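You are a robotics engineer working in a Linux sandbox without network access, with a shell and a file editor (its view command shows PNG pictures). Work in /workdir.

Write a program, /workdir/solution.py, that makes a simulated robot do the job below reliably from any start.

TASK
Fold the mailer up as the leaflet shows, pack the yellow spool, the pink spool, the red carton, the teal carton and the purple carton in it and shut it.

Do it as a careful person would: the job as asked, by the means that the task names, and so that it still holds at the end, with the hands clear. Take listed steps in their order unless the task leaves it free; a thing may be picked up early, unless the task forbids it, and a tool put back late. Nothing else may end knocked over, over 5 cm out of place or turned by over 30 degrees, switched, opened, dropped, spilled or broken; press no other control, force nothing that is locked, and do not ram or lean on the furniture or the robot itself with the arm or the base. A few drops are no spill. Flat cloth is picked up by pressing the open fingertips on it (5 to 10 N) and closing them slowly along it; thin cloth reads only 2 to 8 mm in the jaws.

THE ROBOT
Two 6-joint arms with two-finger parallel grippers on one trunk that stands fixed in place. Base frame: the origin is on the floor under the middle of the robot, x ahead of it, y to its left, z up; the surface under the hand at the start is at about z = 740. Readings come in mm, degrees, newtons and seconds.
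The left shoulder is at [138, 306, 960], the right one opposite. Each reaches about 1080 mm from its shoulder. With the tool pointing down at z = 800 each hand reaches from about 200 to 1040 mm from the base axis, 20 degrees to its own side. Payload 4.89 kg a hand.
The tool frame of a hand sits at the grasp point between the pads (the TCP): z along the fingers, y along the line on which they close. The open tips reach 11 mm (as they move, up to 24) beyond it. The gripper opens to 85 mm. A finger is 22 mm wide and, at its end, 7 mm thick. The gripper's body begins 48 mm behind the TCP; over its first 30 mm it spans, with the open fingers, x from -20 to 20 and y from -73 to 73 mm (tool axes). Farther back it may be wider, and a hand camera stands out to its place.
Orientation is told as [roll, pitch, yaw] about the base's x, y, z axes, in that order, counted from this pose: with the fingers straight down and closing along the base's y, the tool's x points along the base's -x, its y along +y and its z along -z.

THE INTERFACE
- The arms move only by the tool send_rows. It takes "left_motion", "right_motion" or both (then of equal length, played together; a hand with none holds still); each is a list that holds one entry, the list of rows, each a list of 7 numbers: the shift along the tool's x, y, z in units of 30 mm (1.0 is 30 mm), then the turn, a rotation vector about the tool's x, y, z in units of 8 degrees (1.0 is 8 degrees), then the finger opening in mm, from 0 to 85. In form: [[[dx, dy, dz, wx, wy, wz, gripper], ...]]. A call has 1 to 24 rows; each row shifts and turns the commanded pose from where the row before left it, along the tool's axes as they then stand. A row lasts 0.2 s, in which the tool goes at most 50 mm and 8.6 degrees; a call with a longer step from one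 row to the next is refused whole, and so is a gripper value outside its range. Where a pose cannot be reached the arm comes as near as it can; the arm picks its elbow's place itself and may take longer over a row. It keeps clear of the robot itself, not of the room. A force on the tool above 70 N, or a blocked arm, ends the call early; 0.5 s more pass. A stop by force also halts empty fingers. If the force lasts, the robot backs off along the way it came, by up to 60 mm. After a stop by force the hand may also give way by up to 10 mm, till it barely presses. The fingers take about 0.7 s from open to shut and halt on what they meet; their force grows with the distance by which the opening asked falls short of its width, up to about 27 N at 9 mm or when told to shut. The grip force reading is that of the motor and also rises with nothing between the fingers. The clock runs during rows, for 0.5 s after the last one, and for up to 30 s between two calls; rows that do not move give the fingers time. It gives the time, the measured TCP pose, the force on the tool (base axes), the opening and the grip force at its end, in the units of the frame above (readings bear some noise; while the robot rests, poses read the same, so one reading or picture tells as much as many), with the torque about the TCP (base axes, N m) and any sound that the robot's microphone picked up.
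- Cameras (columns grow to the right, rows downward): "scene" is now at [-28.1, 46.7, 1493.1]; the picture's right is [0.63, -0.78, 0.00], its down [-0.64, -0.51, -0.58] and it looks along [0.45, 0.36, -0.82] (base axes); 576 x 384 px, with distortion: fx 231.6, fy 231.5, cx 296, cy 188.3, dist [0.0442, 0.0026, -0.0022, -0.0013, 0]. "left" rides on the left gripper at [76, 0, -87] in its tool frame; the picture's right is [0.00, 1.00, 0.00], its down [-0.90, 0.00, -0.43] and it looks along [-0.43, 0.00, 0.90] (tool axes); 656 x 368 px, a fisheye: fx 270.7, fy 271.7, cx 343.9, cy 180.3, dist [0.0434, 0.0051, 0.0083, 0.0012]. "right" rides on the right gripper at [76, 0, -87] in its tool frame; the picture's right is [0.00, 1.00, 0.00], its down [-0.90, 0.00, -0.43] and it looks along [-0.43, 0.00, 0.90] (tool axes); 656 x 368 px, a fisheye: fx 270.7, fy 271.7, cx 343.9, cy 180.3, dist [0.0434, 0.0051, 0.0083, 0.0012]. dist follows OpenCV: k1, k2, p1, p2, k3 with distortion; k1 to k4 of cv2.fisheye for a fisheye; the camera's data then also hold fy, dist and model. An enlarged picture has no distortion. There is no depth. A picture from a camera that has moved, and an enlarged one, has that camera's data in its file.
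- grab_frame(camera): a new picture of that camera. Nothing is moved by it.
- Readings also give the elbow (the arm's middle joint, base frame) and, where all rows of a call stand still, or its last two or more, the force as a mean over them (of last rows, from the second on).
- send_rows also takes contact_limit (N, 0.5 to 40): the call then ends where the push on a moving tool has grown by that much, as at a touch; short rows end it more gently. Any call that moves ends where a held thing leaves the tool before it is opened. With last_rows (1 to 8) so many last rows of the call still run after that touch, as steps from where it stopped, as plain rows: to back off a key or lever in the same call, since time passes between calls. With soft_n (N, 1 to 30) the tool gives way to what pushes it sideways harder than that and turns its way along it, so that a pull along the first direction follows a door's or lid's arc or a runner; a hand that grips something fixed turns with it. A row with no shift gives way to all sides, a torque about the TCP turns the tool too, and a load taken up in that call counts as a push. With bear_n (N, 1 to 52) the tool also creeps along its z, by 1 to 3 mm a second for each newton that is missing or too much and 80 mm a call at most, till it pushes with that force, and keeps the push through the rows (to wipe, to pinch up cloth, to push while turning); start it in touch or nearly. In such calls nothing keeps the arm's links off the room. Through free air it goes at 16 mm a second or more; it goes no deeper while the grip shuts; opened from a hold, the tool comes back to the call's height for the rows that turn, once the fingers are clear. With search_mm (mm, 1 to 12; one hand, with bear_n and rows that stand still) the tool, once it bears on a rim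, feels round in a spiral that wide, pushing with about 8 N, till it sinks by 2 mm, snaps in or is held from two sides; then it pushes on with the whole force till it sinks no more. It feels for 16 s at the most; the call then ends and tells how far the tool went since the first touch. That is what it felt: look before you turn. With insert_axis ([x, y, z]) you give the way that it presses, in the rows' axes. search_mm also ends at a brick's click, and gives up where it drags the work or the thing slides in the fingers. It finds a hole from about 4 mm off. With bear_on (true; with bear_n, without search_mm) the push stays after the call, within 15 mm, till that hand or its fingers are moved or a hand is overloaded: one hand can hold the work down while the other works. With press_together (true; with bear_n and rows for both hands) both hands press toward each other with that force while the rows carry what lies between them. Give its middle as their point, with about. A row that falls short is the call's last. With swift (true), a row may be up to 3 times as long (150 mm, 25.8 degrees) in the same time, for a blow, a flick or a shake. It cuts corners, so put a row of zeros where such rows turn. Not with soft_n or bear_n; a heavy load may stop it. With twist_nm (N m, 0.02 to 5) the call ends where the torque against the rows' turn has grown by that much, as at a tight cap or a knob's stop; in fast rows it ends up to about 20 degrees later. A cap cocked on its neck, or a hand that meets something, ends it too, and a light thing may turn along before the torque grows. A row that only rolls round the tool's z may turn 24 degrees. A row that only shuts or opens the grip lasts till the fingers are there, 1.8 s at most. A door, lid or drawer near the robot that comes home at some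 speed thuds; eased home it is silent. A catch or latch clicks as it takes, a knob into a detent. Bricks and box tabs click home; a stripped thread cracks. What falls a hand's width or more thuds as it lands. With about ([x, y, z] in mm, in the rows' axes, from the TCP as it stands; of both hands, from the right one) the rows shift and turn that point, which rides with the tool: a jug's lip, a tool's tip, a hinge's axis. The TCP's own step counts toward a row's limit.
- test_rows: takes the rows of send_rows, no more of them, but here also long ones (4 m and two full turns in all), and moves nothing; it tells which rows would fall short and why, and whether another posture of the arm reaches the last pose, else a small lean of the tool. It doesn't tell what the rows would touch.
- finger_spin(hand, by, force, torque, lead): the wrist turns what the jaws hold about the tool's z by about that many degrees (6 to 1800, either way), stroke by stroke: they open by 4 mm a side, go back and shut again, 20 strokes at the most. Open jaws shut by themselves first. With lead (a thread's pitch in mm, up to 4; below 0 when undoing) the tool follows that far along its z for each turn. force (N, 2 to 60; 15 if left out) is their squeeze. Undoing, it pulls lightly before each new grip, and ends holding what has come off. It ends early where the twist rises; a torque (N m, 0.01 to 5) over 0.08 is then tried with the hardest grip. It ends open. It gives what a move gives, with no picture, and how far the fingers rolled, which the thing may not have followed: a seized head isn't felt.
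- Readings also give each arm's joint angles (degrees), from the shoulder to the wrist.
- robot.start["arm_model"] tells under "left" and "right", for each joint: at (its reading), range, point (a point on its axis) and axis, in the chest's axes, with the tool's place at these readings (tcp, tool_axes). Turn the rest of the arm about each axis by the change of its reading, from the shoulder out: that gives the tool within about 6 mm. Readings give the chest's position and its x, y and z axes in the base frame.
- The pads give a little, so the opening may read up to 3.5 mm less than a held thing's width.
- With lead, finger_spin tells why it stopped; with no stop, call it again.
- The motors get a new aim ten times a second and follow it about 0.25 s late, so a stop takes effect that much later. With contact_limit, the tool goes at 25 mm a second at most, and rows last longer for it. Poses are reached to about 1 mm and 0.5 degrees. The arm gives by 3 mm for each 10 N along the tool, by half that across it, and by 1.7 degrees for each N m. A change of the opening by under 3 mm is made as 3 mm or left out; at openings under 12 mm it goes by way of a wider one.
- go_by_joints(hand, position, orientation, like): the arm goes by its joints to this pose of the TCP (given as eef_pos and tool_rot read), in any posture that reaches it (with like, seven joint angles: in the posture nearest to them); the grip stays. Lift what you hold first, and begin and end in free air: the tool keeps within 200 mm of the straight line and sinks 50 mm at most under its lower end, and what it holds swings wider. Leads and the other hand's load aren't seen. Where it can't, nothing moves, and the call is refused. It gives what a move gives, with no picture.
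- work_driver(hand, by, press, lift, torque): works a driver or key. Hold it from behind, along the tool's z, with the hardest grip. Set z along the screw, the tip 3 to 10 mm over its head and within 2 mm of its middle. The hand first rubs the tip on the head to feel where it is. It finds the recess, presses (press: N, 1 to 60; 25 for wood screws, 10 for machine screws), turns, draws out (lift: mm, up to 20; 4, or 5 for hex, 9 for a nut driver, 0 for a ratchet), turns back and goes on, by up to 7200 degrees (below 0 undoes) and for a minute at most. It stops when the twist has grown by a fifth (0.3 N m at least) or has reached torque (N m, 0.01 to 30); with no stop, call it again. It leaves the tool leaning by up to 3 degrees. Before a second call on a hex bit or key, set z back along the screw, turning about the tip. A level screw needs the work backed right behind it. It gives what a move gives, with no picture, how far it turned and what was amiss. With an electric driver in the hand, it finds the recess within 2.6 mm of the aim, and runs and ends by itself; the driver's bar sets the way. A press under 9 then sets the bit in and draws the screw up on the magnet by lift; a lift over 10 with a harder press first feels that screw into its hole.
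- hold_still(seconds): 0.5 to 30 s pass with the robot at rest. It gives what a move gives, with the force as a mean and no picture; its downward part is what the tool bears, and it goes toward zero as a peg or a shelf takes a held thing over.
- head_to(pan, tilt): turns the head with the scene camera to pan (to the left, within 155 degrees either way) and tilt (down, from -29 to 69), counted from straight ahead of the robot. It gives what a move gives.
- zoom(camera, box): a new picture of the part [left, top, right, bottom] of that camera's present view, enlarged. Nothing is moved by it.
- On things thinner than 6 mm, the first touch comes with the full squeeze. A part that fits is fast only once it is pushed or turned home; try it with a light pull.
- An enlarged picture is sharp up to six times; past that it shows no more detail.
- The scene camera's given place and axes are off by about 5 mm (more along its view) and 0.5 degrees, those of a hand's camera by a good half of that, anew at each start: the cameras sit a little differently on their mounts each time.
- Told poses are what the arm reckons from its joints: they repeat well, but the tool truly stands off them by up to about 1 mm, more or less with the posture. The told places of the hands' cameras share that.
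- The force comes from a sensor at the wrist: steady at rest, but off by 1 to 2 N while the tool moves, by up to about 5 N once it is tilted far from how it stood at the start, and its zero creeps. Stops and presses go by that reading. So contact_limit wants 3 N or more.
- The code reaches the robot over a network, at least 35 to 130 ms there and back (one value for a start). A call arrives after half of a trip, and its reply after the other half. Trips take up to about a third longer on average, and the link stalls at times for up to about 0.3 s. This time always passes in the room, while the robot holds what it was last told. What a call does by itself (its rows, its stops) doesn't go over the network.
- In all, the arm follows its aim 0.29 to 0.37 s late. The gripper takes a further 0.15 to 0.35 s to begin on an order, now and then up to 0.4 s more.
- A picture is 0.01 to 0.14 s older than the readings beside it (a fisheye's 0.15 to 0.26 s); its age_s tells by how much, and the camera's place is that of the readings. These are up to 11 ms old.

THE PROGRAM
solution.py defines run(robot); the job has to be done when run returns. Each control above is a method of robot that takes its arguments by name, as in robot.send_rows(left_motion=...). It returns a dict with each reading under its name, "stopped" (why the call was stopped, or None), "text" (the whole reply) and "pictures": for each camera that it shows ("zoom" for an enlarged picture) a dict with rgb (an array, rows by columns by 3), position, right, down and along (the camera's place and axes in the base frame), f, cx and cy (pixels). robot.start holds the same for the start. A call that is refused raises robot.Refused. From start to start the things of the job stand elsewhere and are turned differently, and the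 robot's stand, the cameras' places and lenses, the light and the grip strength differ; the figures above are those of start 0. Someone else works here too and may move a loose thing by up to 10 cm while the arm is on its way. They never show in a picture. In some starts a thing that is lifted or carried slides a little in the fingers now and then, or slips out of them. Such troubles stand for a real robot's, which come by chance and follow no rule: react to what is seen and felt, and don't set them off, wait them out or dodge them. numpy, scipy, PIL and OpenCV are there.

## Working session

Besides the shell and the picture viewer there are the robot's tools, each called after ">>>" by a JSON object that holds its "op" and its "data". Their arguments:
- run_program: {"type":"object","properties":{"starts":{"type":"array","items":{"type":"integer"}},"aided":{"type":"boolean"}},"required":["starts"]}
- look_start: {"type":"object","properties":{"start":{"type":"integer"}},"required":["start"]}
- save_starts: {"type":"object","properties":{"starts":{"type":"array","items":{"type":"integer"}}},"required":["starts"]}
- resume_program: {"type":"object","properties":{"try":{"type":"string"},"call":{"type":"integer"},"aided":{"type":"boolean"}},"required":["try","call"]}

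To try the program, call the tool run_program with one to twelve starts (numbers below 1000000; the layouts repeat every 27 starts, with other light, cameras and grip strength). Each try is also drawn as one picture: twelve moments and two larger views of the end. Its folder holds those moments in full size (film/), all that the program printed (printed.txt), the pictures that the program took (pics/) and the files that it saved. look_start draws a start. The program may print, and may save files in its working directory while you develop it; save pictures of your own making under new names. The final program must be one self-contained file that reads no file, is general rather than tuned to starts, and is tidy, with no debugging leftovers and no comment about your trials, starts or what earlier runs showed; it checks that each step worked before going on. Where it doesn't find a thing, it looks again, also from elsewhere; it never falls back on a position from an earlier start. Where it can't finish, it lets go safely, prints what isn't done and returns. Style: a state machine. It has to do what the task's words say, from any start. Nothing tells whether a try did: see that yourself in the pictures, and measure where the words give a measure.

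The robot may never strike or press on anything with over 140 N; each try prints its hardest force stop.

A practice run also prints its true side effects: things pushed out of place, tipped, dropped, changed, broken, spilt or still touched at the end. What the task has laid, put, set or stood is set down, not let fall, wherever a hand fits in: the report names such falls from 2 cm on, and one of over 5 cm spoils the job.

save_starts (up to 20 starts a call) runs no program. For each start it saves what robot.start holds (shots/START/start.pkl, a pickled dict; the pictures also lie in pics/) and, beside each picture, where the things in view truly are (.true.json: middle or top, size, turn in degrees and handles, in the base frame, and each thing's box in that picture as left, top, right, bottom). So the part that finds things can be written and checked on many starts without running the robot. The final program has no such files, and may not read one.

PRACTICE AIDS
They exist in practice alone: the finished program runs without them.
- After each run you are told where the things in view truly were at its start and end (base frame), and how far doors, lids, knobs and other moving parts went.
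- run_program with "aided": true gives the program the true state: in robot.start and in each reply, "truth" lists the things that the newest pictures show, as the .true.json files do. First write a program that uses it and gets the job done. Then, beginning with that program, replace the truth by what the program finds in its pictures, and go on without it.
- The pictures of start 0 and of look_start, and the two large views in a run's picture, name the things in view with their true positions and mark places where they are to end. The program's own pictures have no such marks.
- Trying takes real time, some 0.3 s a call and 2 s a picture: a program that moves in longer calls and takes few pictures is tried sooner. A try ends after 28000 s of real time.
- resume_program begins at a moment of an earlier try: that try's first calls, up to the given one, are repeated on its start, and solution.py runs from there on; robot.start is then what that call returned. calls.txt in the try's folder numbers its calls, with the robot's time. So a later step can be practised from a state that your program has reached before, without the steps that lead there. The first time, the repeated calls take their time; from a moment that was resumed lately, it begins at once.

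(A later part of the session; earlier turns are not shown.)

```bash
cd /workdir && sed -n 400,743p src/i_job.py
```

```text
    def put_back(self):
        """Returns a thing that is still held to where it lay, or notes where it was lost."""
        name, hand, grip = self.rig.held
        with contextlib.suppress(Failed):
            if self.holding():
                self.carry(name, hand, grip, 12)
                self.set_down(name, hand, grip, self.items[name][2])
        if self.rig.held:
            here = self.rig.aim[hand]
            if self.holding():
                with contextlib.suppress(Failed):
                    self.rig.lower(hand, here._replace(tip=vec(*here.tip[:2], grip.tip[2])))
            self.rig.held, self.strays = None, self.strays | {name}
            self.items[name] = vec(*here.tip[:2], self.items[name][2])

    def free_place(self, name, hand, grip, route):
        """The nearest free place off the blank's route where an upright hand can reach a thing.

        Returns the cost of going there, the hand's pose and the thing's new turn.
        """
        room, known = self.rig.room, self.items[name]
        spots = MAP[::4, ::4][(room.inset(MAP[::4, ::4]) > 50) & (room.low[::4, ::4] > 70)]
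        others = np.array([pose[:2] for other, pose in self.items.items() if other != name])
        space = np.minimum(item_room(route, spots) - ITEMS[name][0] / 2 - 25,
                           cKDTree(others).query(spots[:, :2])[0] - 100)
        middle, options = vec(*known[:2], BENCH_Z), []
        for turn in range(-90, 91, 45):
            axes = spin(Z, turn) @ grip.axes
            ease = np.min([self.rig.ease_alone(hand, spots + Z * rise, np.tile(held, (len(spots), 1, 1)), 85)[0]
                           for rise, held in ((10, axes), (HOVER, axes), (HOVER, tool(azimuth(axes[:, 0]))))], 0)
            cost = (np.linalg.norm(spots - middle, axis=1) / 25 + abs(turn) / 30 + np.maximum(25 - ease, 0)
                    + np.maximum(-space, 0) + 5 * np.maximum(-np.minimum(space + 12, ease), 0))
            tip = spots[cost.argmin()] + spin(Z, turn) @ (grip.tip - middle)
            options.append((cost.min(), Pose(tip, axes, grip.opening), known[2] + turn))
        return min(options, key=first)

    def put_aside(self, name, route):
        """Moves a thing to a free place, with the hand that does it more easily."""
        widths, leans = grip_widths(name), (0, -20, 20)

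        def cost(hand):
            ease, _, grip, _ = self.best_grip(name, [hand], widths, leans)
            return self.free_place(name, hand, grip, route)[0] - ease + 20 * max(-ease, 0)

        hand, grip = self.pick(name, [min(HANDS, key=cost)], widths, leans)
        _, place, yaw = self.free_place(name, hand, grip, route)
        self.carry(name, hand, place, 12)
        self.set_down(name, hand, place, yaw)

    def recover(self, name):
        """Looks at how a stray thing lies. Returns whether it can stay like that, else moves it."""
        target = vec(*self.items[name][:2], BENCH_Z + ITEM_HEIGHT)
        views = self.look_over(target, 3, slanting=True)
        for view in views:
            mask_walls(view, self.pose, self.angles, target)
        middle, axes = fit_fallen(views, name, self.items[name], self.in_box(name))
        self.items[name] = vec(*middle[:2], azimuth(axes[:, 0]))
        flat = abs(axes[2, 2]) > cos(12) and middle[2] < BENCH_Z + 18
        if flat and self.in_slot(name, self.items[name]):
            self.packed[name] = self.on_mailer(self.items[name])
            return True
        option = self.best_grip(name, HANDS, grip_widths(name)) if flat else self.fallen_grip(name, middle, axes)
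        steep = abs(axes[2, 2]) < cos(40)
        if self.is_box() and self.in_box(name) and (option[0] < -15 * steep or name in self.stuck):
            self.stuck.discard(name)
            half_height = 0.5 / max(abs(axes[2]) / (*ITEMS[name][:2], ITEM_HEIGHT))
            if self.draw_clear(name, middle[2] - BENCH_Z + half_height):
                return False
        if not flat:
            self.lay_flat(name, middle, *option)
        return flat

    def draw_clear(self, name, height):
        """Drags a thing in the box to its slot or away from the walls. Returns whether there was a way to go."""
        spot, goal = self.on_mailer(self.items[name])[:2], vec(*SLOTS[name][0])
        if np.linalg.norm(spot - goal) > (60 if "spool" in name else 25):
            goal = vec(math.copysign(60, spot[0]), 1) if abs(spot[0]) > 30 else vec(0, -15)
        self.tries[name] += 0.5
        if np.linalg.norm(spot - goal) < 4:
            return False
        mirror = 1 if spot[0] > 0 else -1
        top = vec(abs(spot[0]), spot[1], height)
        holder, worker = self.approach(mirror, OVER_CORNER, (vec(*top[:2], HOVER + 10), UPRIGHT))
        hold_corner(holder)
        drag_item(worker, top, goal * (mirror, 1))
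        holder.rise(HOVER + 20)
        self.items[name][:2] = Frame(self.pose).point((*goal, 0))[:2]
        return True

    def lay_flat(self, name, middle, merit, hand, grip, width, lean):
        """Takes a thing that stands or leans, and lays it on a free place."""
        if merit < -25:
            raise Failed(f"the hands have no room at the {name}")
        camera = azimuth(grip.axes[:, 1]) + 90
        self.items[name][2] = camera + 90 * (width == ITEMS[name][0])
        lying = vec(*middle[:2], BENCH_Z + 9)
        laid = self.grip_option(hand, lying, tool(camera, lean, camera), width, self.things())[2]
        _, place, yaw = self.free_place(name, hand, laid._replace(opening=width), self.pose[None])
        self.park(OTHER[hand])
        self.travel(**{hand: raised(grip, HOVER)})
        if not self.take(name, hand, grip, width, 45):
            raise Failed(f"the {name} cannot be gripped")
        self.rig.play({hand: [raised(self.rig.aim[hand], 50)]}, step=20)
        self.carry(name, hand, place, 45)
        self.set_down(name, hand, place, yaw, slack=45)

    def slide(self, route):
        """Slides the mailer along the first part of a route: the blank under fingertips, the box by its front wall."""
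        def lies_flat(name):
            return name is None or (not self.angles.get(name) and lies_flat(PANELS[name][0]))

        def poses(pose, height, opening):
            return {hand: Pose(Frame(pose).point(spot + Z * height), Frame(pose).tool(axes), opening)
                    for hand, (spot, axes) in fingers.items()}

        def play(*stops, **how):
            self.rig.play({hand: [stop[hand] for stop in stops] for hand in fingers}, **how)

        if self.is_box():
            (part, fingers), opening = plan_drag(self.rig.room, route[:6], WALL_SPOTS, (0, 180)), 30
        else:
            (part, fingers), opening = plan_push(self.rig.room, route, list(filter(lies_flat, PUSH_SPOTS))), 0
        self.park(*(set(HANDS) - set(fingers)))
        self.travel(**poses(self.pose, HOVER, opening))
        self.locate()
        if moved(self.pose, part[0]) > 12:
            return
        play(poses(self.pose, 12 + opening, opening), pause=2)
        self.locate()
        if moved(self.pose, part[0]) > 15:
            return
        play(poses(self.pose, -0.5, opening), step=2.5, pause=1, insist=1)
        if opening:
            play(poses(self.pose, -0.5, 0), pause=5, insist=1)
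        play(*(poses(pose + (self.pose - part[0]), -0.5, 0) for pose in part), step=14, pause=1, insist=3)
        self.pose = part[-1]
        if opening:
            play(poses(self.pose, -0.5, opening), pause=5, insist=1)
        play(poses(self.pose, 10, opening), poses(self.pose, HOVER + 30, opening), pause=2)
        self.locate()

    # ---- the states

    def survey(self):
        """Finds the blank, the bench, the obstacles and the five things."""
        rig = self.rig
        views = [rig.look(camera) for camera in CAMERAS]
        pan, tilt = rig.readings["head pan, tilt"]
        for turn in (-35, 35, 0):
            self.pose, share = search_mailer(views[0], {}, (600, 0), range(-180, 180, 5))
            if share > 0.45:
                break
            views[0] = rig.turn_head(pan + turn, tilt)
        else:
            raise Failed("the blank is not to be seen")
        rig.room = Room(*find_bench(views[0], self.pose))
        self.items = {}
        self.learn([rig.balanced(view) for view in views])
        rig.find_parking(self.pose)
        fresh = self.calibrate() + [rig.look(camera) for camera in CAMERAS]
        rig.room = Room(*find_bench(views[0], self.pose))
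        self.learn(views + fresh)
        self.items = {name: pose for name in ITEMS if (pose := self.spot_item(name, fresh)) is not None}
        for name in ITEMS:
            if name not in self.items:
                self.search_item(name)
            self.learn([])
            if on_map(rig.room.tall, self.items[name]) < 170:
                self.look_over(vec(*self.items[name][:2], BENCH_Z))
        self.places = work_places(rig.room)
        return State.ARRANGE

    def arrange(self):
        """Takes one step toward a clear working place: recovers a stray, moves a thing aside or slides the mailer."""
        self.reconsider()
        self.tries["arranging", len(self.packed)] += 1
        if self.tries["arranging", len(self.packed)] > 30:
            raise Failed("it comes to no end")
        for name in sorted(self.strays):
            self.search_item(name, 0.4)
            if not self.recover(name):
                return State.ARRANGE
            self.strays.remove(name)
        route, blocking = self.pose[None], []
        if not self.is_box() or work_ease(self.rig.room, route, self.parts_left())[0] < 2 + self.margin:
            route = plan_slide(self.rig.room, self.places, self.pose, self.loose_items(), self.parts_left(),
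                               self.margin)
            blocking = in_the_way(route, self.loose_items())
        if blocking:
            self.put_aside(blocking[0], route)
        elif len(route) > 1:
            self.slide(route)
        else:
            self.rig.find_parking(self.pose)
            if not self.angles and np.linalg.norm((self.pose - self.calibrated_at)[:2]) > 40:
                self.calibrate()
            if self.packed and not self.angles["lid"] > 20:
                self.check_contents()
            return self.next_state()
        return State.ARRANGE

    def raise_panel(self, mirror, name, outcomes, holding, crease, out, length, top):
        """One hand holds the card down while the other lifts a panel by its edge and folds it over."""
        axes = UPRIGHT if out[0] else SIDEWAYS
        holder, worker = self.take_hold(mirror, *holding, 35, out, (crease + out * (length + 15) + Z * HOVER, axes))
        self.expect(*outcomes)
        if self.angles.get(name, 0) < 15:
            lift_edge(worker, crease, out, length, axes, force=10 if out[0] else 12, top=42)
        fold_panel(worker, crease, out, length, axes, top, seconds=4 if top > 90 else 1)
        holder.rise(HOVER + 20)
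        self.confirm()
        return self.next_state()

    def fold_side(self):
        """Folds one side well past upright, so that it springs back to upright."""
        mirror = self.unfolded("side", 75)[0]
        side, front, back = (f"{SIDE_OF[mirror]} {part}" for part in ("side", "front ear", "back ear"))
        outcomes = [{side: angle, front: ear, back: ear} for angle, ear in ((90, -35), (0, 0), (25, 0), (50, 0))]
        return self.raise_panel(mirror, side, outcomes, ((-45, 0), HOLD_BESIDE), X * SIDE_X, X, SIDE_LEN, 165)

    def fold_ears(self):
        """Folds in the two ears of one side."""
        mirror = min(self.unfolded("front ear", 70) + self.unfolded("back ear", 70))
        side, front, back = (f"{SIDE_OF[mirror]} {part}" for part in ("side", "front ear", "back ear"))
        holder, worker = self.take_hold(mirror, (-45, 0), HOLD_BESIDE, 22, 0, (vec(145, -95, HOVER), UPRIGHT))
        self.expect(*({side: 88, front: a, back: b} for a in (82, 10, -35) for b in (94, 10, -35)))
        for ear, end, top in ((front, -1, 150), (back, 1, 170)):
            if self.angles[ear] < 70:
                fold_ear(worker, end, -62, top)
        stand_side(worker)
        holder.rise(HOVER + 20)
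        before = self.pose
        self.confirm()
        if moved(self.pose, before) > 8:
            self.angles = {**self.angles, front: 10, back: 10}
            raise Failed("the mailer has moved under the hands")
        return self.next_state()

    def fold_front(self):
        """Rolls the front wall over the ears and presses its tabs into their slots."""
        holder, worker = self.take_hold(better_mirror(self.rig.room, self.pose, "front"), (10, 20), HOLD_BEHIND, 38, -Y,
                                        (vec(25, -186, HOVER), SIDEWAYS))
        self.expect(LOCKED, *ROLLED)
        wall = self.angles.get("front wall", 0)
        if self.angles.get("inner wall", 0) < 20:
            lift_edge(worker, vec(25, -125, 0), -Y, 47, SIDEWAYS, force=14, top=58)
        if wall < 35:
            roll_front(worker)
        else:
            stand_front(worker)
        self.rig.heard = ""
        pinch_front(holder, worker)
        press_tabs(worker, holder)
        self.confirm()
        return self.next_state()

    def crease_wing(self):
        """Folds in one wing while the bench still backs the lid."""
        mirror = self.unfolded("wing", 80)[0]
        wing = f"{SIDE_OF[mirror]} wing"
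        return self.raise_panel(mirror, wing, [{wing: angle} for angle in (92, 0, 25, 50)], ((-40, 200), HOLD_BESIDE),
                                vec(WING_X, 200, 0), X, WING_LEN, 165)

    def crease_flap(self):
        """Folds the flap only so far that it stays springy and holds the shut lid."""
        mirror = better_mirror(self.rig.room, self.pose, "flap")
        return self.raise_panel(mirror, "flap", [{"flap": angle} for angle in (48, 0, 18)], ((0, 160), HOLD_BEFORE),
                                Y * FLAP_Y, Y, FLAP_LEN, 88)

    def fold_back(self):
        """Raises the back wall, which then leaves the lid standing open."""
        holder, worker = self.approach(better_mirror(self.rig.room, self.pose, "back"), OVER_CORNER,
                                       (vec(40, FLAP_Y, HOVER), SIDEWAYS, 72))
        hold_corner(holder)
        self.expect(*({"back wall": wall, "lid": lid} for wall, lid in ((39, 2), (0, 0), (12, 2), (0, 35))))
        swing_back_wall(worker)
        holder.rise(HOVER + 20)
        self.confirm()
        return self.next_state()

    def pack_item(self):
        """Sets the next thing down in its slot."""
        name = next(name for name in SLOTS if name not in self.packed)
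        (x, y), closing, width = SLOTS[name]
        if "carton" in name:
            offsets = [at[1] - SLOTS[other][0][1] for other, at in self.packed.items() if "carton" in other]
            y += np.clip(min(offsets, default=0), -4, 0)
        if self.best_grip(name, HANDS, [width])[0] < 0:
            self.put_aside(name, self.pose[None])
        hand, _ = self.pick(name, HANDS, [width])

        def place(camera):
            frame = Frame(self.pose)
            return Pose(frame.point((x, y, THICK + 2 + tip_depth(width) - TIP[2])), frame.tool(tool(camera)), width)

        def merit(camera):
            tip, axes, _ = place(camera)
            wrists = [solve_arm(hand, *pose[:2])[0][5] for pose in (place(camera), self.rig.aim[hand])]
            return (min(self.rig.ease_alone(hand, tip + Z * 30, axes, width)[0], 15)
                    - abs(wrists[0] - wrists[1]) / 60 - 5 * (wrap(camera) == 90))

        camera = max((closing - 90, closing + 90), key=merit)
        for _ in range(3):
            before = self.pose
            self.carry(name, hand, place(camera), 56)
            self.locate()
            if moved(self.pose, before) < 12:
                break
        self.set_down(name, hand, place(camera), self.pose[2])
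        self.items[name], score = fit_item(self.rig.look(hand), name, self.items[name], THICK)
        self.tries[name] += 1
        if score < 0.35 or not self.in_slot(name, self.items[name]):
            self.strays.add(name)
            raise Failed(f"the {name} is not in its place")
        self.packed[name] = self.on_mailer(self.items[name])
        if len(self.packed) == len(SLOTS):
            self.check_contents()
        return self.next_state()

    def check_contents(self):
        """Looks into the box from above; a packed thing that no picture shows in its slot counts as stray."""
        views = self.look_over(Frame(self.pose).origin) + self.locate()
        for name in list(self.packed):
            fits = (fit_item(view, name, self.items[name], THICK) for view in views)
            if not any(score > 0.3 and self.in_slot(name, pose, extra=vec(2, 2, 10)) for pose, score in fits):
                del self.packed[name]
                self.strays.add(name)

    def shut_lid(self):
        """Shuts the lid with its wings and its flap inside the walls."""
        tucker, pusher = self.approach(better_mirror(self.rig.room, self.pose, "lid"), OVER_CORNER,
                                       (vec(-20, 265, 170), BACKWARD))
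        self.tries["lid"] += 1
        swing_lid(tucker, pusher)
        tuck_flap(tucker, pusher, min(1.5 + 2 * self.tries["lid"], 7))
        self.rig.wait(4)
        self.expect(SHUT, *AJAR)
        self.confirm()
        return self.next_state()


def run(robot):
    Job(robot).run()
```

>>> {"op": "run_program", "data": {"starts": [5000,5003,5006,5009,5012,5015,5018,5021,5024,5028,5032,5036]}}

```text
start 5000: the program ran to its end; ended at 839 s after 472 calls; force stops 0; side effects: none; picture: runs/074_start5000/film.png
truly, at the start (base frame, mm): mailer middle [427.0, 375.0, 741.0], turned -94.0 degrees; yellow spool middle [429.0, 692.0, 748.0], turned 7.0 degrees; mailer inside top [429.0, 375.0, 743.0], turned -94.0 degrees; pink spool middle [294.0, 643.0, 748.0], turned -54.0 degrees; red carton middle [362.0, 133.0, 748.0], turned 16.0 degrees; teal carton middle [453.0, 112.0, 748.0], turned -51.0 degrees; purple carton middle [691.0, 163.0, 748.0], turned 179.0 degrees; mailer left side middle [435.0, 500.0, 741.0], turned to 0.0 degrees (shut 90.0, open 0.0); mailer left front ear middle [338.0, 506.0, 741.0], turned to -0.0 degrees (shut 90.0, open 0.0); mailer left back ear middle [530.0, 494.0, 741.0], turned to 0.0 degrees (shut 90.0, open 0.0); mailer front wall middle [332.0, 381.0, 741.0], turned to -0.0 degrees (shut 90.0, open 0.0); mailer wall top middle [304.0, 382.0, 741.0], turned to -0.0 degrees (shut 90.0, open 0.0); mailer inner wall middle [278.0, 384.0, 741.0], turned to -0.0 degrees (shut 90.0, open 0.0); mailer back wall middle [523.0, 369.0, 741.0], turned to -0.0 degrees (shut 90.0, open 0.0); mailer right back ear middle [515.0, 244.0, 741.0], turned to 0.0 degrees (shut 90.0, open 0.0); mailer right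 lid wing middle [609.0, 248.0, 741.0], turned to 0.0 degrees (shut 90.0, open 0.0)
truly, at the end (base frame, mm): mailer middle [489.0, 150.0, 741.0], turned -89.0 degrees; yellow spool middle [429.0, 692.0, 748.0], turned 7.0 degrees; mailer inside top [491.0, 150.0, 743.0], turned -89.0 degrees; pink spool middle [294.0, 643.0, 748.0], turned -54.0 degrees; red carton middle [495.0, 149.0, 751.0], turned -89.0 degrees; teal carton middle [843.0, 63.0, 748.0], turned -50.0 degrees; purple carton middle [535.0, 152.0, 751.0], turned 91.0 degrees
truly, parts that move: mailer left side turns from 90 (shut) to 0 (open) degrees: 0 at the start, 0 to 157.7 on the way, 89.9 at the end; mailer left front ear turns from 90 (shut) to 0 (open) degrees: -0 at the start, -68.3 to 144.6 on the way, 89.6 at the end; mailer left back ear turns from 90 (shut) to 0 (open) degrees: 0 at the start, -68.2 to 165.7 on the way, 94.8 at the end; mailer front wall turns from 90 (shut) to 0 (open) degrees: -0 at the start, -0.1 to 90.6 on the way, 89.4 at the end; mailer wall top turns from 90 (shut) to 0 (open) degrees: -0 at the start, -0 to 97.1 on the way, 87.1 at the end; mailer inner wall turns from 90 (shut) to 0 (open) degrees: -0 at the start, -0 to 108.4 on the way, 92.1 at the end; mailer back wall turns from 90 (shut) to 0 (open) degrees: -0 at the start, -0 to 39.9 on the way, 39.9 at the end; mailer right back ear turns from 90 (shut) to 0 (open) degrees: 0 at the start, -68 to 165.4 on the way, 94.8 at the end
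Trouble trying to pack the things: the teal carton cannot be gripped.
Trouble trying to pack the things: the teal carton cannot be gripped.
Trouble trying to pack the things: the teal carton cannot be gripped.
Trouble trying to pack the things: the teal carton cannot be gripped.
Trouble trying to pack the things: the teal carton cannot be gripped.
Trouble trying to pack the things: the teal carton cannot be gripped.
Not done: pack the things, shut the lid.

start 5003: the program ran to its end; ended at 815 s after 467 calls; force stops 0; side effects: none; picture: runs/074_start5003/film.png
truly, at the start (base frame, mm): mailer middle [399.0, 426.0, 741.0], turned -93.0 degrees; yellow spool middle [316.0, 686.0, 748.0], turned -153.0 degrees; mailer inside top [401.0, 426.0, 743.0], turned -93.0 degrees; pink spool middle [415.0, 646.0, 748.0], turned -96.0 degrees; red carton middle [429.0, 120.0, 748.0], turned 171.0 degrees; teal carton middle [552.0, 79.0, 748.0], turned -72.0 degrees; purple carton middle [658.0, 245.0, 748.0], turned 34.0 degrees; mailer left side middle [406.0, 552.0, 741.0], turned to 0.0 degrees (shut 90.0, open 0.0); mailer left front ear middle [308.0, 557.0, 741.0], turned to -0.0 degrees (shut 90.0, open 0.0); mailer left back ear middle [501.0, 546.0, 741.0], turned to 0.0 degrees (shut 90.0, open 0.0); mailer front wall middle [303.0, 431.0, 741.0], turned to -0.0 degrees (shut 90.0, open 0.0); mailer back wall middle [494.0, 421.0, 741.0], turned to -0.0 degrees (shut 90.0, open 0.0); mailer wall top middle [276.0, 433.0, 741.0], turned to -0.0 degrees (shut 90.0, open 0.0); mailer inner wall middle [249.0, 434.0, 741.0], turned to -0.0 degrees (shut 90.0, open 0.0); mailer left lid wing middle [594.0, 531.0, 741.0], turned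 to 0.0 degrees (shut 90.0, open 0.0); mailer right side middle [392.0, 301.0, 741.0], turned to 0.0 degrees (shut 90.0, open 0.0)
truly, at the end (base frame, mm): mailer middle [489.0, 155.0, 741.0], turned -89.0 degrees
truly, parts that move: mailer left side turns from 90 (shut) to 0 (open) degrees: 0 at the start, 0 to 157.6 on the way, 89.9 at the end; mailer left front ear turns from 90 (shut) to 0 (open) degrees: -0 at the start, -68 to 147.2 on the way, 89.6 at the end; mailer left back ear turns from 90 (shut) to 0 (open) degrees: 0 at the start, -68 to 165.2 on the way, 89.4 at the end; mailer front wall turns from 90 (shut) to 0 (open) degrees: -0 at the start, -0.1 to 90.5 on the way, 89.4 at the end; mailer back wall turns from 90 (shut) to 0 (open) degrees: -0 at the start, -0 to 90.7 on the way, 87.2 at the end; mailer wall top turns from 90 (shut) to 0 (open) degrees: -0 at the start, -0 to 97.1 on the way, 86.6 at the end; mailer inner wall turns from 90 (shut) to 0 (open) degrees: -0 at the start, -0 to 109.5 on the way, 92.5 at the end; mailer left lid wing turns from 90 (shut) to 0 (open) degrees: 0 at the start, 0 to 158.4 on the way, 91.8 at the end

start 5006: the program ran to its end; ended at 784 s after 458 calls; force stops 0; side effects: none; picture: runs/074_start5006/film.png
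truly, at the start (base frame, mm): mailer middle [720.0, 13.0, 741.0], turned -117.0 degrees; yellow spool middle [813.0, 201.0, 748.0], turned 133.0 degrees; mailer inside top [721.0, 12.0, 743.0], turned -117.0 degrees; pink spool middle [893.0, 162.0, 748.0], turned -3.0 degrees; red carton middle [387.0, -73.0, 748.0], turned -57.0 degrees; teal carton middle [450.0, -23.0, 748.0], turned -153.0 degrees; purple carton middle [509.0, -191.0, 748.0], turned -143.0 degrees; mailer left front ear middle [689.0, 168.0, 741.0], turned to -0.0 degrees (shut 90.0, open 0.0); mailer right front ear middle [576.0, -56.0, 741.0], turned to -0.0 degrees (shut 90.0, open 0.0); mailer right side middle [663.0, -100.0, 741.0], turned to 0.0 degrees (shut 90.0, open 0.0); mailer left side middle [776.0, 125.0, 741.0], turned to 0.0 degrees (shut 90.0, open 0.0); mailer right back ear middle [749.0, -142.0, 741.0], turned to 0.0 degrees (shut 90.0, open 0.0); mailer inner wall middle [585.0, 80.0, 741.0], turned to -0.0 degrees (shut 90.0, open 0.0); mailer wall top middle [609.0, 68.0, 741.0], turned to -0.0 degrees (shut 90.0, open 0.0); mailer front wall middle [634.0, 55.0, 741.0], turned to -0.0 degrees (shut 90.0, open 0.0)
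truly, at the end (base frame, mm): mailer middle [598.0, -71.0, 741.0], turned -113.0 degrees
truly, parts that move: mailer left front ear turns from 90 (shut) to 0 (open) degrees: -0 at the start, -48.4 to 145.9 on the way, 89.6 at the end; mailer right front ear turns from 90 (shut) to 0 (open) degrees: -0 at the start, -65.1 to 144.7 on the way, 89.6 at the end; mailer right side turns from 90 (shut) to 0 (open) degrees: 0 at the start, 0 to 156.7 on the way, 90 at the end; mailer left side turns from 90 (shut) to 0 (open) degrees: 0 at the start, 0 to 151.9 on the way, 89.5 at the end; mailer right back ear turns from 90 (shut) to 0 (open) degrees: 0 at the start, -65 to 164.9 on the way, 89.5 at the end; mailer inner wall turns from 90 (shut) to 0 (open) degrees: -0 at the start, -0 to 109 on the way, 88.2 at the end; mailer wall top turns from 90 (shut) to 0 (open) degrees: -0 at the start, -0 to 97.2 on the way, 90.9 at the end; mailer front wall turns from 90 (shut) to 0 (open) degrees: -0 at the start, -0.1 to 90.7 on the way, 89.4 at the end

start 5009: the program ran to its end; ended at 751 s after 455 calls; force stops 0; side effects: none; picture: runs/074_start5009/film.png
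truly, at the start (base frame, mm): mailer middle [426.0, 31.0, 741.0], turned -87.0 degrees; yellow spool middle [546.0, 274.0, 748.0], turned 2.0 degrees; mailer inside top [428.0, 31.0, 743.0], turned -87.0 degrees; pink spool middle [309.0, 229.0, 748.0], turned -6.0 degrees; red carton middle [454.0, -235.0, 748.0], turned -16.0 degrees; teal carton middle [366.0, -307.0, 748.0], turned 8.0 degrees; purple carton middle [548.0, -317.0, 748.0], turned 27.0 degrees; mailer left back ear middle [515.0, 161.0, 741.0], turned to 0.0 degrees (shut 90.0, open 0.0); mailer left lid wing middle [609.0, 155.0, 741.0], turned to 0.0 degrees (shut 90.0, open 0.0); leaflet middle [776.0, 353.0, 873.0], turned -92.0 degrees; mailer left side middle [420.0, 156.0, 741.0], turned to 0.0 degrees (shut 90.0, open 0.0); mailer right back ear middle [527.0, -90.0, 741.0], turned to 0.0 degrees (shut 90.0, open 0.0); mailer back wall middle [522.0, 35.0, 741.0], turned to -0.0 degrees (shut 90.0, open 0.0); mailer right lid wing middle [621.0, -75.0, 741.0], turned to 0.0 degrees (shut 90.0, open 0.0); mailer lid middle [612.0, 40.0, 741.0], turned to -0.0 degrees (shut 90.0, open 0.0); mailer right side middle [432.0, -95.0, 741.0], turned to 0.0 degrees (shut 90.0, open 0.0)
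truly, at the end (base frame, mm): mailer middle [471.0, -62.0, 741.0], turned -81.0 degrees; bell sinker middle [405.0, 510.0, 753.0], turned -90.0 degrees; bell sinker middle [405.0, 580.0, 753.0], turned -90.0 degrees; red bead pot middle [515.0, 510.0, 753.0], turned -90.0 degrees; blue swivel pot middle [515.0, 580.0, 753.0], turned -90.0 degrees; mailer left lid wing middle [459.0, 34.0, 773.0], turned to 90.0 degrees (shut 90.0, open 0.0); mailer left side middle [454.0, 38.0, 766.0], turned to 90.4 degrees (shut 90.0, open 0.0); bell sinker middle [405.0, 650.0, 753.0], turned -90.0 degrees
truly, parts that move: mailer left back ear turns from 90 (shut) to 0 (open) degrees: 0 at the start, -66.2 to 165.3 on the way, 89.4 at the end; mailer left lid wing turns from 90 (shut) to 0 (open) degrees: 0 at the start, 0 to 156.5 on the way, 90 at the end; mailer left side turns from 90 (shut) to 0 (open) degrees: 0 at the start, 0 to 157.1 on the way, 90.4 at the end; mailer right back ear turns from 90 (shut) to 0 (open) degrees: 0 at the start, -68.1 to 164.3 on the way, 89.4 at the end; mailer back wall turns from 90 (shut) to 0 (open) degrees: -0 at the start, -0 to 90.7 on the way, 87.2 at the end; mailer right lid wing turns from 90 (shut) to 0 (open) degrees: 0 at the start, 0 to 159.3 on the way, 91.7 at the end; mailer lid turns from 90 (shut) to 0 (open) degrees: -0 at the start, -0 to 91.2 on the way, 91.2 at the end; mailer right side turns from 90 (shut) to 0 (open) degrees: 0 at the start, 0 to 157.6 on the way, 90.4 at the end
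Trouble trying to pack the things: stopped in row 9 (left hand): the held thing left the tool; the commanded pose is now the measured one.

start 5012: the program ran to its end; ended at 798 s after 473 calls; force stops 0; side effects: none; picture: runs/074_start5012/film.png
truly, at the start (base frame, mm): mailer middle [683.0, 115.0, 741.0], turned -144.0 degrees; yellow spool middle [915.0, 289.0, 748.0], turned -120.0 degrees; mailer inside top [684.0, 113.0, 743.0], turned -144.0 degrees; pink spool middle [784.0, 394.0, 748.0], turned 141.0 degrees; red carton middle [613.0, -133.0, 748.0], turned -149.0 degrees; teal carton middle [489.0, -74.0, 748.0], turned 80.0 degrees; purple carton middle [538.0, -299.0, 748.0], turned -10.0 degrees; mailer inner wall middle [594.0, 236.0, 741.0], turned to -0.0 degrees (shut 90.0, open 0.0); mailer wall top middle [610.0, 214.0, 741.0], turned to -0.0 degrees (shut 90.0, open 0.0); mailer front wall middle [626.0, 192.0, 741.0], turned to -0.0 degrees (shut 90.0, open 0.0); mailer right front ear middle [524.0, 119.0, 741.0], turned to -0.0 degrees (shut 90.0, open 0.0); mailer right lid wing middle [701.0, -106.0, 741.0], turned to 0.0 degrees (shut 90.0, open 0.0); mailer right back ear middle [638.0, -36.0, 741.0], turned to 0.0 degrees (shut 90.0, open 0.0); mailer left front ear middle [727.0, 267.0, 741.0], turned to -0.0 degrees (shut 90.0, open 0.0); mailer right side middle [581.0, 40.0, 741.0], turned to 0.0 degrees (shut 90.0, open 0.0); mailer lid middle [793.0, -36.0, 741.0], turned to -0.0 degrees (shut 90.0, open 0.0)
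truly, at the end (base frame, mm): mailer middle [588.0, 1.0, 741.0], turned -109.0 degrees; mailer right lid wing middle [560.0, -92.0, 773.0], turned to 92.4 degrees (shut 90.0, open 0.0); mailer right side middle [555.0, -95.0, 766.0], turned to 90.3 degrees (shut 90.0, open 0.0)
truly, parts that move: mailer inner wall turns from 90 (shut) to 0 (open) degrees: -0 at the start, -0 to 109.1 on the way, 87.6 at the end; mailer wall top turns from 90 (shut) to 0 (open) degrees: -0 at the start, -0 to 98.1 on the way, 91.5 at the end; mailer front wall turns from 90 (shut) to 0 (open) degrees: -0 at the start, -0.1 to 90.7 on the way, 89.4 at the end; mailer right front ear turns from 90 (shut) to 0 (open) degrees: -0 at the start, -63.3 to 144.9 on the way, 89.6 at the end; mailer right lid wing turns from 90 (shut) to 0 (open) degrees: 0 at the start, 0 to 159.4 on the way, 92.4 at the end; mailer right back ear turns from 90 (shut) to 0 (open) degrees: 0 at the start, -63.2 to 165.3 on the way, 89.5 at the end; mailer left front ear turns from 90 (shut) to 0 (open) degrees: -0 at the start, -51.7 to 146.4 on the way, 89.6 at the end; mailer right side turns from 90 (shut) to 0 (open) degrees: 0 at the start, 0 to 156.2 on the way, 90.3 at the end

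start 5015: the program ran to its end; ended at 778 s after 453 calls; force stops 0; side effects: none; picture: runs/074_start5015/film.png
truly, at the start (base frame, mm): mailer middle [681.0, 124.0, 741.0], turned -132.0 degrees; yellow spool middle [789.0, 344.0, 748.0], turned 162.0 degrees; mailer inside top [682.0, 122.0, 743.0], turned -132.0 degrees; pink spool middle [953.0, 248.0, 748.0], turned 19.0 degrees; red carton middle [510.0, -73.0, 748.0], turned 112.0 degrees; teal carton middle [348.0, -33.0, 748.0], turned -21.0 degrees; purple carton middle [639.0, -119.0, 748.0], turned -159.0 degrees; mailer right back ear middle [667.0, -33.0, 741.0], turned to 0.0 degrees (shut 90.0, open 0.0); mailer right side middle [596.0, 30.0, 741.0], turned to 0.0 degrees (shut 90.0, open 0.0); mailer right lid wing middle [744.0, -89.0, 741.0], turned to 0.0 degrees (shut 90.0, open 0.0); mailer right front ear middle [524.0, 96.0, 741.0], turned to -0.0 degrees (shut 90.0, open 0.0); mailer inner wall middle [569.0, 224.0, 741.0], turned to -0.0 degrees (shut 90.0, open 0.0); mailer wall top middle [589.0, 206.0, 741.0], turned to -0.0 degrees (shut 90.0, open 0.0); mailer front wall middle [609.0, 188.0, 741.0], turned to -0.0 degrees (shut 90.0, open 0.0); mailer left front ear middle [692.0, 282.0, 741.0], turned to -0.0 degrees (shut 90.0, open 0.0); mailer back wall middle [752.0, 59.0, 741.0], turned to -0.0 degrees (shut 90.0, open 0.0)
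truly, at the end (base frame, mm): mailer middle [603.0, 62.0, 741.0], turned -73.0 degrees
truly, parts that move: mailer right back ear turns from 90 (shut) to 0 (open) degrees: 0 at the start, -64.1 to 163.9 on the way, 90.4 at the end; mailer right side turns from 90 (shut) to 0 (open) degrees: 0 at the start, 0 to 156.4 on the way, 90 at the end; mailer right lid wing turns from 90 (shut) to 0 (open) degrees: 0 at the start, 0 to 157.5 on the way, 91.3 at the end; mailer right front ear turns from 90 (shut) to 0 (open) degrees: -0 at the start, -64.1 to 144.2 on the way, 89.6 at the end; mailer inner wall turns from 90 (shut) to 0 (open) degrees: -0 at the start, -0 to 109.3 on the way, 92.1 at the end; mailer wall top turns from 90 (shut) to 0 (open) degrees: -0 at the start, -0 to 97.2 on the way, 87 at the end; mailer front wall turns from 90 (shut) to 0 (open) degrees: -0 at the start, -0.1 to 90.6 on the way, 89.4 at the end; mailer left front ear turns from 90 (shut) to 0 (open) degrees: -0 at the start, -63 to 146.6 on the way, 89.6 at the end

start 5018: the program ran to its end; ended at 925 s after 543 calls; force stops 0; side effects: none; picture: runs/074_start5018/film.png
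truly, at the start (base frame, mm): mailer middle [776.0, 58.0, 741.0], turned -159.0 degrees; yellow spool middle [983.0, 252.0, 748.0], turned -49.0 degrees; mailer inside top [776.0, 57.0, 743.0], turned -159.0 degrees; pink spool middle [834.0, 255.0, 748.0], turned 116.0 degrees; red carton middle [553.0, -198.0, 748.0], turned -24.0 degrees; teal carton middle [533.0, -53.0, 748.0], turned 162.0 degrees; purple carton middle [627.0, -153.0, 748.0], turned -162.0 degrees; mailer right lid wing middle [735.0, -159.0, 741.0], turned to 0.0 degrees (shut 90.0, open 0.0); mailer lid flap middle [872.0, -196.0, 741.0], turned to 0.0 degrees (shut 90.0, open 0.0); mailer lid middle [842.0, -116.0, 741.0], turned to -0.0 degrees (shut 90.0, open 0.0); mailer right back ear middle [692.0, -75.0, 741.0], turned to 0.0 degrees (shut 90.0, open 0.0); mailer inner wall middle [723.0, 199.0, 741.0], turned to -0.0 degrees (shut 90.0, open 0.0); mailer wall top middle [732.0, 174.0, 741.0], turned to -0.0 degrees (shut 90.0, open 0.0); mailer back wall middle [810.0, -31.0, 741.0], turned to -0.0 degrees (shut 90.0, open 0.0); mailer front wall middle [742.0, 148.0, 741.0], turned to -0.0 degrees (shut 90.0, open 0.0); mailer left front ear middle [859.0, 194.0, 741.0], turned to -0.0 degrees (shut 90.0, open 0.0)
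truly, at the end (base frame, mm): mailer middle [644.0, -131.0, 741.0], turned -48.0 degrees
truly, parts that move: mailer right lid wing turns from 90 (shut) to 0 (open) degrees: 0 at the start, 0 to 158.1 on the way, 91.2 at the end; mailer lid flap turns from 90 (shut) to 0 (open) degrees: 0 at the start, 0 to 98.3 on the way, 86.5 at the end; mailer lid turns from 90 (shut) to 0 (open) degrees: -0 at the start, -0.4 to 93.1 on the way, 93.1 at the end; mailer right back ear turns from 90 (shut) to 0 (open) degrees: 0 at the start, -53.8 to 163.8 on the way, 89.4 at the end; mailer inner wall turns from 90 (shut) to 0 (open) degrees: -0 at the start, -0 to 109.2 on the way, 85.5 at the end; mailer wall top turns from 90 (shut) to 0 (open) degrees: -0 at the start, -0 to 97.1 on the way, 93.6 at the end; mailer back wall turns from 90 (shut) to 0 (open) degrees: -0 at the start, -0 to 90.7 on the way, 87.4 at the end; mailer front wall turns from 90 (shut) to 0 (open) degrees: -0 at the start, -0.1 to 90.7 on the way, 89.4 at the end
Trouble trying to pack the things: the teal carton is not in its place.

start 5021: the program ran to its end; ended at 795 s after 504 calls; force stops 0; side effects: none; picture: runs/074_start5021/film.png
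truly, at the start (base frame, mm): mailer middle [693.0, -156.0, 741.0], turned 151.0 degrees; yellow spool middle [890.0, 164.0, 748.0], turned -114.0 degrees; mailer inside top [692.0, -158.0, 743.0], turned 151.0 degrees; pink spool middle [766.0, 142.0, 748.0], turned 90.0 degrees; red carton middle [536.0, 93.0, 748.0], turned -142.0 degrees; teal carton middle [441.0, -175.0, 748.0], turned -171.0 degrees; purple carton middle [462.0, -53.0, 748.0], turned 131.0 degrees; mailer right lid wing middle [501.0, -266.0, 741.0], turned to 0.0 degrees (shut 90.0, open 0.0); mailer lid flap middle [561.0, -395.0, 741.0], turned to 0.0 degrees (shut 90.0, open 0.0); mailer lid middle [603.0, -319.0, 741.0], turned to 0.0 degrees (shut 90.0, open 0.0); mailer back wall middle [647.0, -240.0, 741.0], turned to -0.0 degrees (shut 90.0, open 0.0); mailer right back ear middle [537.0, -179.0, 741.0], turned to 0.0 degrees (shut 90.0, open 0.0); mailer left lid wing middle [702.0, -378.0, 741.0], turned to 0.0 degrees (shut 90.0, open 0.0); mailer left back ear middle [757.0, -300.0, 741.0], turned to 0.0 degrees (shut 90.0, open 0.0); mailer right side middle [583.0, -95.0, 741.0], turned to 0.0 degrees (shut 90.0, open 0.0); mailer left side middle [803.0, -217.0, 741.0], turned to 0.0 degrees (shut 90.0, open 0.0)
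truly, at the end (base frame, mm): mailer middle [568.0, -133.0, 741.0], turned -106.0 degrees
truly, parts that move: mailer right lid wing turns from 90 (shut) to 0 (open) degrees: 0 at the start, 0 to 160.7 on the way, 93.2 at the end; mailer lid flap turns from 90 (shut) to 0 (open) degrees: 0 at the start, 0 to 97.7 on the way, 87.5 at the end; mailer lid turns from 90 (shut) to 0 (open) degrees: 0 at the start, 0 to 92 on the way, 92 at the end; mailer back wall turns from 90 (shut) to 0 (open) degrees: -0 at the start, -0 to 90.7 on the way, 87.3 at the end; mailer right back ear turns from 90 (shut) to 0 (open) degrees: 0 at the start, -59.8 to 164.5 on the way, 89.4 at the end; mailer left lid wing turns from 90 (shut) to 0 (open) degrees: 0 at the start, 0 to 158.3 on the way, 91.6 at the end; mailer left back ear turns from 90 (shut) to 0 (open) degrees: 0 at the start, -58.8 to 164.8 on the way, 89.4 at the end; mailer right side turns from 90 (shut) to 0 (open) degrees: 0 at the start, 0 to 155.1 on the way, 90 at the end

start 5024: the program ran to its end; ended at 809 s after 501 calls; force stops 0; side effects: none; picture: runs/074_start5024/film.png
truly, at the start (base frame, mm): mailer middle [673.0, 45.0, 741.0], turned -137.0 degrees; yellow spool middle [812.0, 258.0, 748.0], turned -116.0 degrees; mailer inside top [674.0, 44.0, 743.0], turned -137.0 degrees; pink spool middle [952.0, 188.0, 748.0], turned -91.0 degrees; red carton middle [299.0, -112.0, 748.0], turned -108.0 degrees; teal carton middle [452.0, -68.0, 748.0], turned 93.0 degrees; purple carton middle [641.0, -209.0, 748.0], turned 85.0 degrees; mailer right back ear middle [646.0, -110.0, 741.0], turned to 0.0 degrees (shut 90.0, open 0.0); mailer right side middle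 [581.0, -40.0, 741.0], turned to 0.0 degrees (shut 90.0, open 0.0); mailer right lid wing middle [717.0, -172.0, 741.0], turned to 0.0 degrees (shut 90.0, open 0.0); mailer right front ear middle [515.0, 31.0, 741.0], turned to -0.0 degrees (shut 90.0, open 0.0); mailer inner wall middle [571.0, 155.0, 741.0], turned to -0.0 degrees (shut 90.0, open 0.0); mailer wall top middle [590.0, 135.0, 741.0], turned to -0.0 degrees (shut 90.0, open 0.0); mailer left front ear middle [699.0, 202.0, 741.0], turned to -0.0 degrees (shut 90.0, open 0.0); mailer front wall middle [608.0, 115.0, 741.0], turned to -0.0 degrees (shut 90.0, open 0.0); mailer back wall middle [738.0, -25.0, 741.0], turned to -0.0 degrees (shut 90.0, open 0.0)
truly, at the end (base frame, mm): mailer left side middle [558.0, 135.0, 766.0], turned to 89.9 degrees (shut 90.0, open 0.0); mailer left lid wing middle [562.0, 131.0, 773.0], turned to 90.7 degrees (shut 90.0, open 0.0)
truly, parts that move: mailer right back ear turns from 90 (shut) to 0 (open) degrees: 0 at the start, -68 to 165.5 on the way, 89.4 at the end; mailer right side turns from 90 (shut) to 0 (open) degrees: 0 at the start, 0 to 157.6 on the way, 89.9 at the end; mailer right lid wing turns from 90 (shut) to 0 (open) degrees: 0 at the start, 0 to 158 on the way, 90.8 at the end; mailer right front ear turns from 90 (shut) to 0 (open) degrees: -0 at the start, -68 to 144.4 on the way, 89.6 at the end; mailer inner wall turns from 90 (shut) to 0 (open) degrees: -0 at the start, -0 to 108.8 on the way, 90.6 at the end; mailer wall top turns from 90 (shut) to 0 (open) degrees: -0 at the start, -0 to 97.3 on the way, 88.5 at the end; mailer left front ear turns from 90 (shut) to 0 (open) degrees: -0 at the start, -64.1 to 144.9 on the way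, 89.6 at the end; mailer front wall turns from 90 (shut) to 0 (open) degrees: -0 at the start, -0.1 to 90.6 on the way, 89.4 at the end
Trouble trying to pack the things: the teal carton is not in its place.

start 5028: the program ran to its end; ended at 779 s after 456 calls; force stops 0; side effects: none; picture: runs/074_start5028/film.png
truly, at the start (base frame, mm): mailer middle [627.0, 62.0, 741.0], turned -165.0 degrees; yellow spool middle [792.0, 367.0, 748.0], turned -139.0 degrees; mailer inside top [628.0, 60.0, 743.0], turned -165.0 degrees; pink spool middle [854.0, 192.0, 748.0], turned -43.0 degrees; red carton middle [441.0, -212.0, 748.0], turned -17.0 degrees; teal carton middle [683.0, -278.0, 748.0], turned -64.0 degrees; purple carton middle [411.0, -52.0, 748.0], turned -95.0 degrees; mailer lid flap middle [696.0, -202.0, 741.0], turned to 0.0 degrees (shut 90.0, open 0.0); mailer lid middle [674.0, -118.0, 741.0], turned to -0.0 degrees (shut 90.0, open 0.0); mailer right lid wing middle [563.0, -150.0, 741.0], turned to 0.0 degrees (shut 90.0, open 0.0); mailer left lid wing middle [786.0, -92.0, 741.0], turned to 0.0 degrees (shut 90.0, open 0.0); mailer back wall middle [651.0, -31.0, 741.0], turned to -0.0 degrees (shut 90.0, open 0.0); mailer right back ear middle [530.0, -62.0, 741.0], turned to 0.0 degrees (shut 90.0, open 0.0); mailer inner wall middle [590.0, 207.0, 741.0], turned to -0.0 degrees (shut 90.0, open 0.0); mailer left back ear middle [773.0, 1.0, 741.0], turned to 0.0 degrees (shut 90.0, open 0.0); mailer left front ear middle [724.0, 188.0, 741.0], turned to -0.0 degrees (shut 90.0, open 0.0)
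truly, at the end (base frame, mm): mailer middle [576.0, -8.0, 741.0], turned -108.0 degrees
truly, parts that move: mailer lid flap turns from 90 (shut) to 0 (open) degrees: 0 at the start, 0 to 102 on the way, 88.3 at the end; mailer lid turns from 90 (shut) to 0 (open) degrees: -0 at the start, -0 to 91.1 on the way, 91.1 at the end; mailer right lid wing turns from 90 (shut) to 0 (open) degrees: 0 at the start, 0 to 157.8 on the way, 91.5 at the end; mailer left lid wing turns from 90 (shut) to 0 (open) degrees: 0 at the start, 0 to 160.9 on the way, 93.2 at the end; mailer back wall turns from 90 (shut) to 0 (open) degrees: -0 at the start, -0 to 90.7 on the way, 87.3 at the end; mailer right back ear turns from 90 (shut) to 0 (open) degrees: 0 at the start, -64.6 to 166.3 on the way, 90.1 at the end; mailer inner wall turns from 90 (shut) to 0 (open) degrees: -0 at the start, -0 to 126.8 on the way, 93.8 at the end; mailer left back ear turns from 90 (shut) to 0 (open) degrees: 0 at the start, -65.4 to 163.4 on the way, 89.9 at the end
Trouble trying to pack the things: stopped in row 8 (left hand): the held thing left the tool; the commanded pose is now the measured one.

start 5032: the program ran to its end; ended at 770 s after 468 calls; force stops 0; side effects: none; picture: runs/074_start5032/film.png
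truly, at the start (base frame, mm): mailer middle [621.0, 28.0, 741.0], turned -140.0 degrees; yellow spool middle [764.0, 200.0, 748.0], turned 169.0 degrees; mailer inside top [622.0, 27.0, 743.0], turned -140.0 degrees; pink spool middle [869.0, 21.0, 748.0], turned -126.0 degrees; red carton middle [511.0, -176.0, 748.0], turned -129.0 degrees; teal carton middle [431.0, -98.0, 748.0], turned 134.0 degrees; purple carton middle [675.0, -332.0, 748.0], turned 163.0 degrees; mailer inner wall middle [525.0, 143.0, 741.0], turned to -0.0 degrees (shut 90.0, open 0.0); mailer wall top middle [542.0, 123.0, 741.0], turned to -0.0 degrees (shut 90.0, open 0.0); mailer front wall middle [560.0, 102.0, 741.0], turned to -0.0 degrees (shut 90.0, open 0.0); mailer left front ear middle [655.0, 183.0, 741.0], turned to -0.0 degrees (shut 90.0, open 0.0); mailer right front ear middle [462.0, 23.0, 741.0], turned to -0.0 degrees (shut 90.0, open 0.0); mailer right lid wing middle [653.0, -191.0, 741.0], turned to 0.0 degrees (shut 90.0, open 0.0); mailer left side middle [718.0, 108.0, 741.0], turned to 0.0 degrees (shut 90.0, open 0.0); mailer right back ear middle [585.0, -125.0, 741.0], turned to 0.0 degrees (shut 90.0, open 0.0); mailer right side middle [524.0, -52.0, 741.0], turned to 0.0 degrees (shut 90.0, open 0.0)
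truly, at the end (base frame, mm): mailer middle [586.0, -72.0, 741.0], turned -113.0 degrees; mailer right side middle [546.0, -165.0, 766.0], turned to 89.9 degrees (shut 90.0, open 0.0); mailer right lid wing middle [552.0, -162.0, 772.0], turned to 91.2 degrees (shut 90.0, open 0.0)
truly, parts that move: mailer inner wall turns from 90 (shut) to 0 (open) degrees: -0 at the start, -0 to 109.2 on the way, 94.2 at the end; mailer wall top turns from 90 (shut) to 0 (open) degrees: -0 at the start, -0 to 95.9 on the way, 84.9 at the end; mailer front wall turns from 90 (shut) to 0 (open) degrees: -0 at the start, -0 to 90.6 on the way, 89.4 at the end; mailer left front ear turns from 90 (shut) to 0 (open) degrees: -0 at the start, -66.9 to 143 on the way, 89.6 at the end; mailer right front ear turns from 90 (shut) to 0 (open) degrees: -0 at the start, -65.3 to 146.2 on the way, 89.6 at the end; mailer right lid wing turns from 90 (shut) to 0 (open) degrees: 0 at the start, 0 to 158.1 on the way, 91.2 at the end; mailer left side turns from 90 (shut) to 0 (open) degrees: 0 at the start, 0 to 157.3 on the way, 89.9 at the end; mailer right back ear turns from 90 (shut) to 0 (open) degrees: 0 at the start, -65.3 to 167.3 on the way, 89.4 at the end
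Trouble trying to roll over the front wall and lock its tabs: the inner wall is not under the finger.

start 5036: the program ran to its end; ended at 799 s after 483 calls; force stops 0; side effects: none; picture: runs/074_start5036/film.png
truly, at the start (base frame, mm): mailer middle [426.0, 31.0, 741.0], turned -87.0 degrees; yellow spool middle [546.0, 274.0, 748.0], turned 2.0 degrees; mailer inside top [428.0, 31.0, 743.0], turned -87.0 degrees; pink spool middle [309.0, 229.0, 748.0], turned -6.0 degrees; red carton middle [454.0, -235.0, 748.0], turned -16.0 degrees; teal carton middle [366.0, -307.0, 748.0], turned 8.0 degrees; purple carton middle [548.0, -317.0, 748.0], turned 27.0 degrees; mailer left back ear middle [515.0, 161.0, 741.0], turned to 0.0 degrees (shut 90.0, open 0.0); mailer left lid wing middle [609.0, 155.0, 741.0], turned to 0.0 degrees (shut 90.0, open 0.0); mailer back wall middle [522.0, 35.0, 741.0], turned to -0.0 degrees (shut 90.0, open 0.0); mailer left side middle [420.0, 156.0, 741.0], turned to 0.0 degrees (shut 90.0, open 0.0); mailer right back ear middle [527.0, -90.0, 741.0], turned to 0.0 degrees (shut 90.0, open 0.0); mailer lid middle [612.0, 40.0, 741.0], turned to -0.0 degrees (shut 90.0, open 0.0); mailer right lid wing middle [621.0, -75.0, 741.0], turned to 0.0 degrees (shut 90.0, open 0.0); mailer right side middle [432.0, -95.0, 741.0], turned to 0.0 degrees (shut 90.0, open 0.0); mailer lid flap middle [698.0, 44.0, 741.0], turned to 0.0 degrees (shut 90.0, open 0.0)
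truly, at the end (base frame, mm): mailer middle [467.0, -49.0, 741.0], turned -89.0 degrees; bell sinker middle [405.0, 510.0, 753.0], turned -90.0 degrees; bell sinker middle [405.0, 580.0, 753.0], turned -90.0 degrees; red bead pot middle [515.0, 510.0, 753.0], turned -90.0 degrees; blue swivel pot middle [515.0, 580.0, 753.0], turned -90.0 degrees; bell sinker middle [405.0, 650.0, 753.0], turned -90.0 degrees; mailer right side middle [469.0, -151.0, 766.0], turned to 89.9 degrees (shut 90.0, open 0.0); yellow shot pot middle [515.0, 650.0, 753.0], turned -90.0 degrees; mailer right lid wing middle [473.0, -145.0, 772.0], turned to 93.2 degrees (shut 90.0, open 0.0)
truly, parts that move: mailer left back ear turns from 90 (shut) to 0 (open) degrees: 0 at the start, -50.8 to 165.5 on the way, 89.4 at the end; mailer left lid wing turns from 90 (shut) to 0 (open) degrees: 0 at the start, 0 to 156.4 on the way, 90.3 at the end; mailer back wall turns from 90 (shut) to 0 (open) degrees: -0 at the start, -0 to 90.7 on the way, 87.3 at the end; mailer left side turns from 90 (shut) to 0 (open) degrees: 0 at the start, 0 to 152.5 on the way, 89.6 at the end; mailer right back ear turns from 90 (shut) to 0 (open) degrees: 0 at the start, -68 to 165.1 on the way, 89.4 at the end; mailer lid turns from 90 (shut) to 0 (open) degrees: -0 at the start, -0 to 92.1 on the way, 92.1 at the end; mailer right lid wing turns from 90 (shut) to 0 (open) degrees: 0 at the start, 0 to 161.7 on the way, 93.2 at the end; mailer right side turns from 90 (shut) to 0 (open) degrees: 0 at the start, 0 to 157.6 on the way, 89.9 at the end
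Trouble trying to roll over the front wall and lock its tabs: the inner wall is not under the finger.
Trouble trying to pack the things: the teal carton is not in its place.
```

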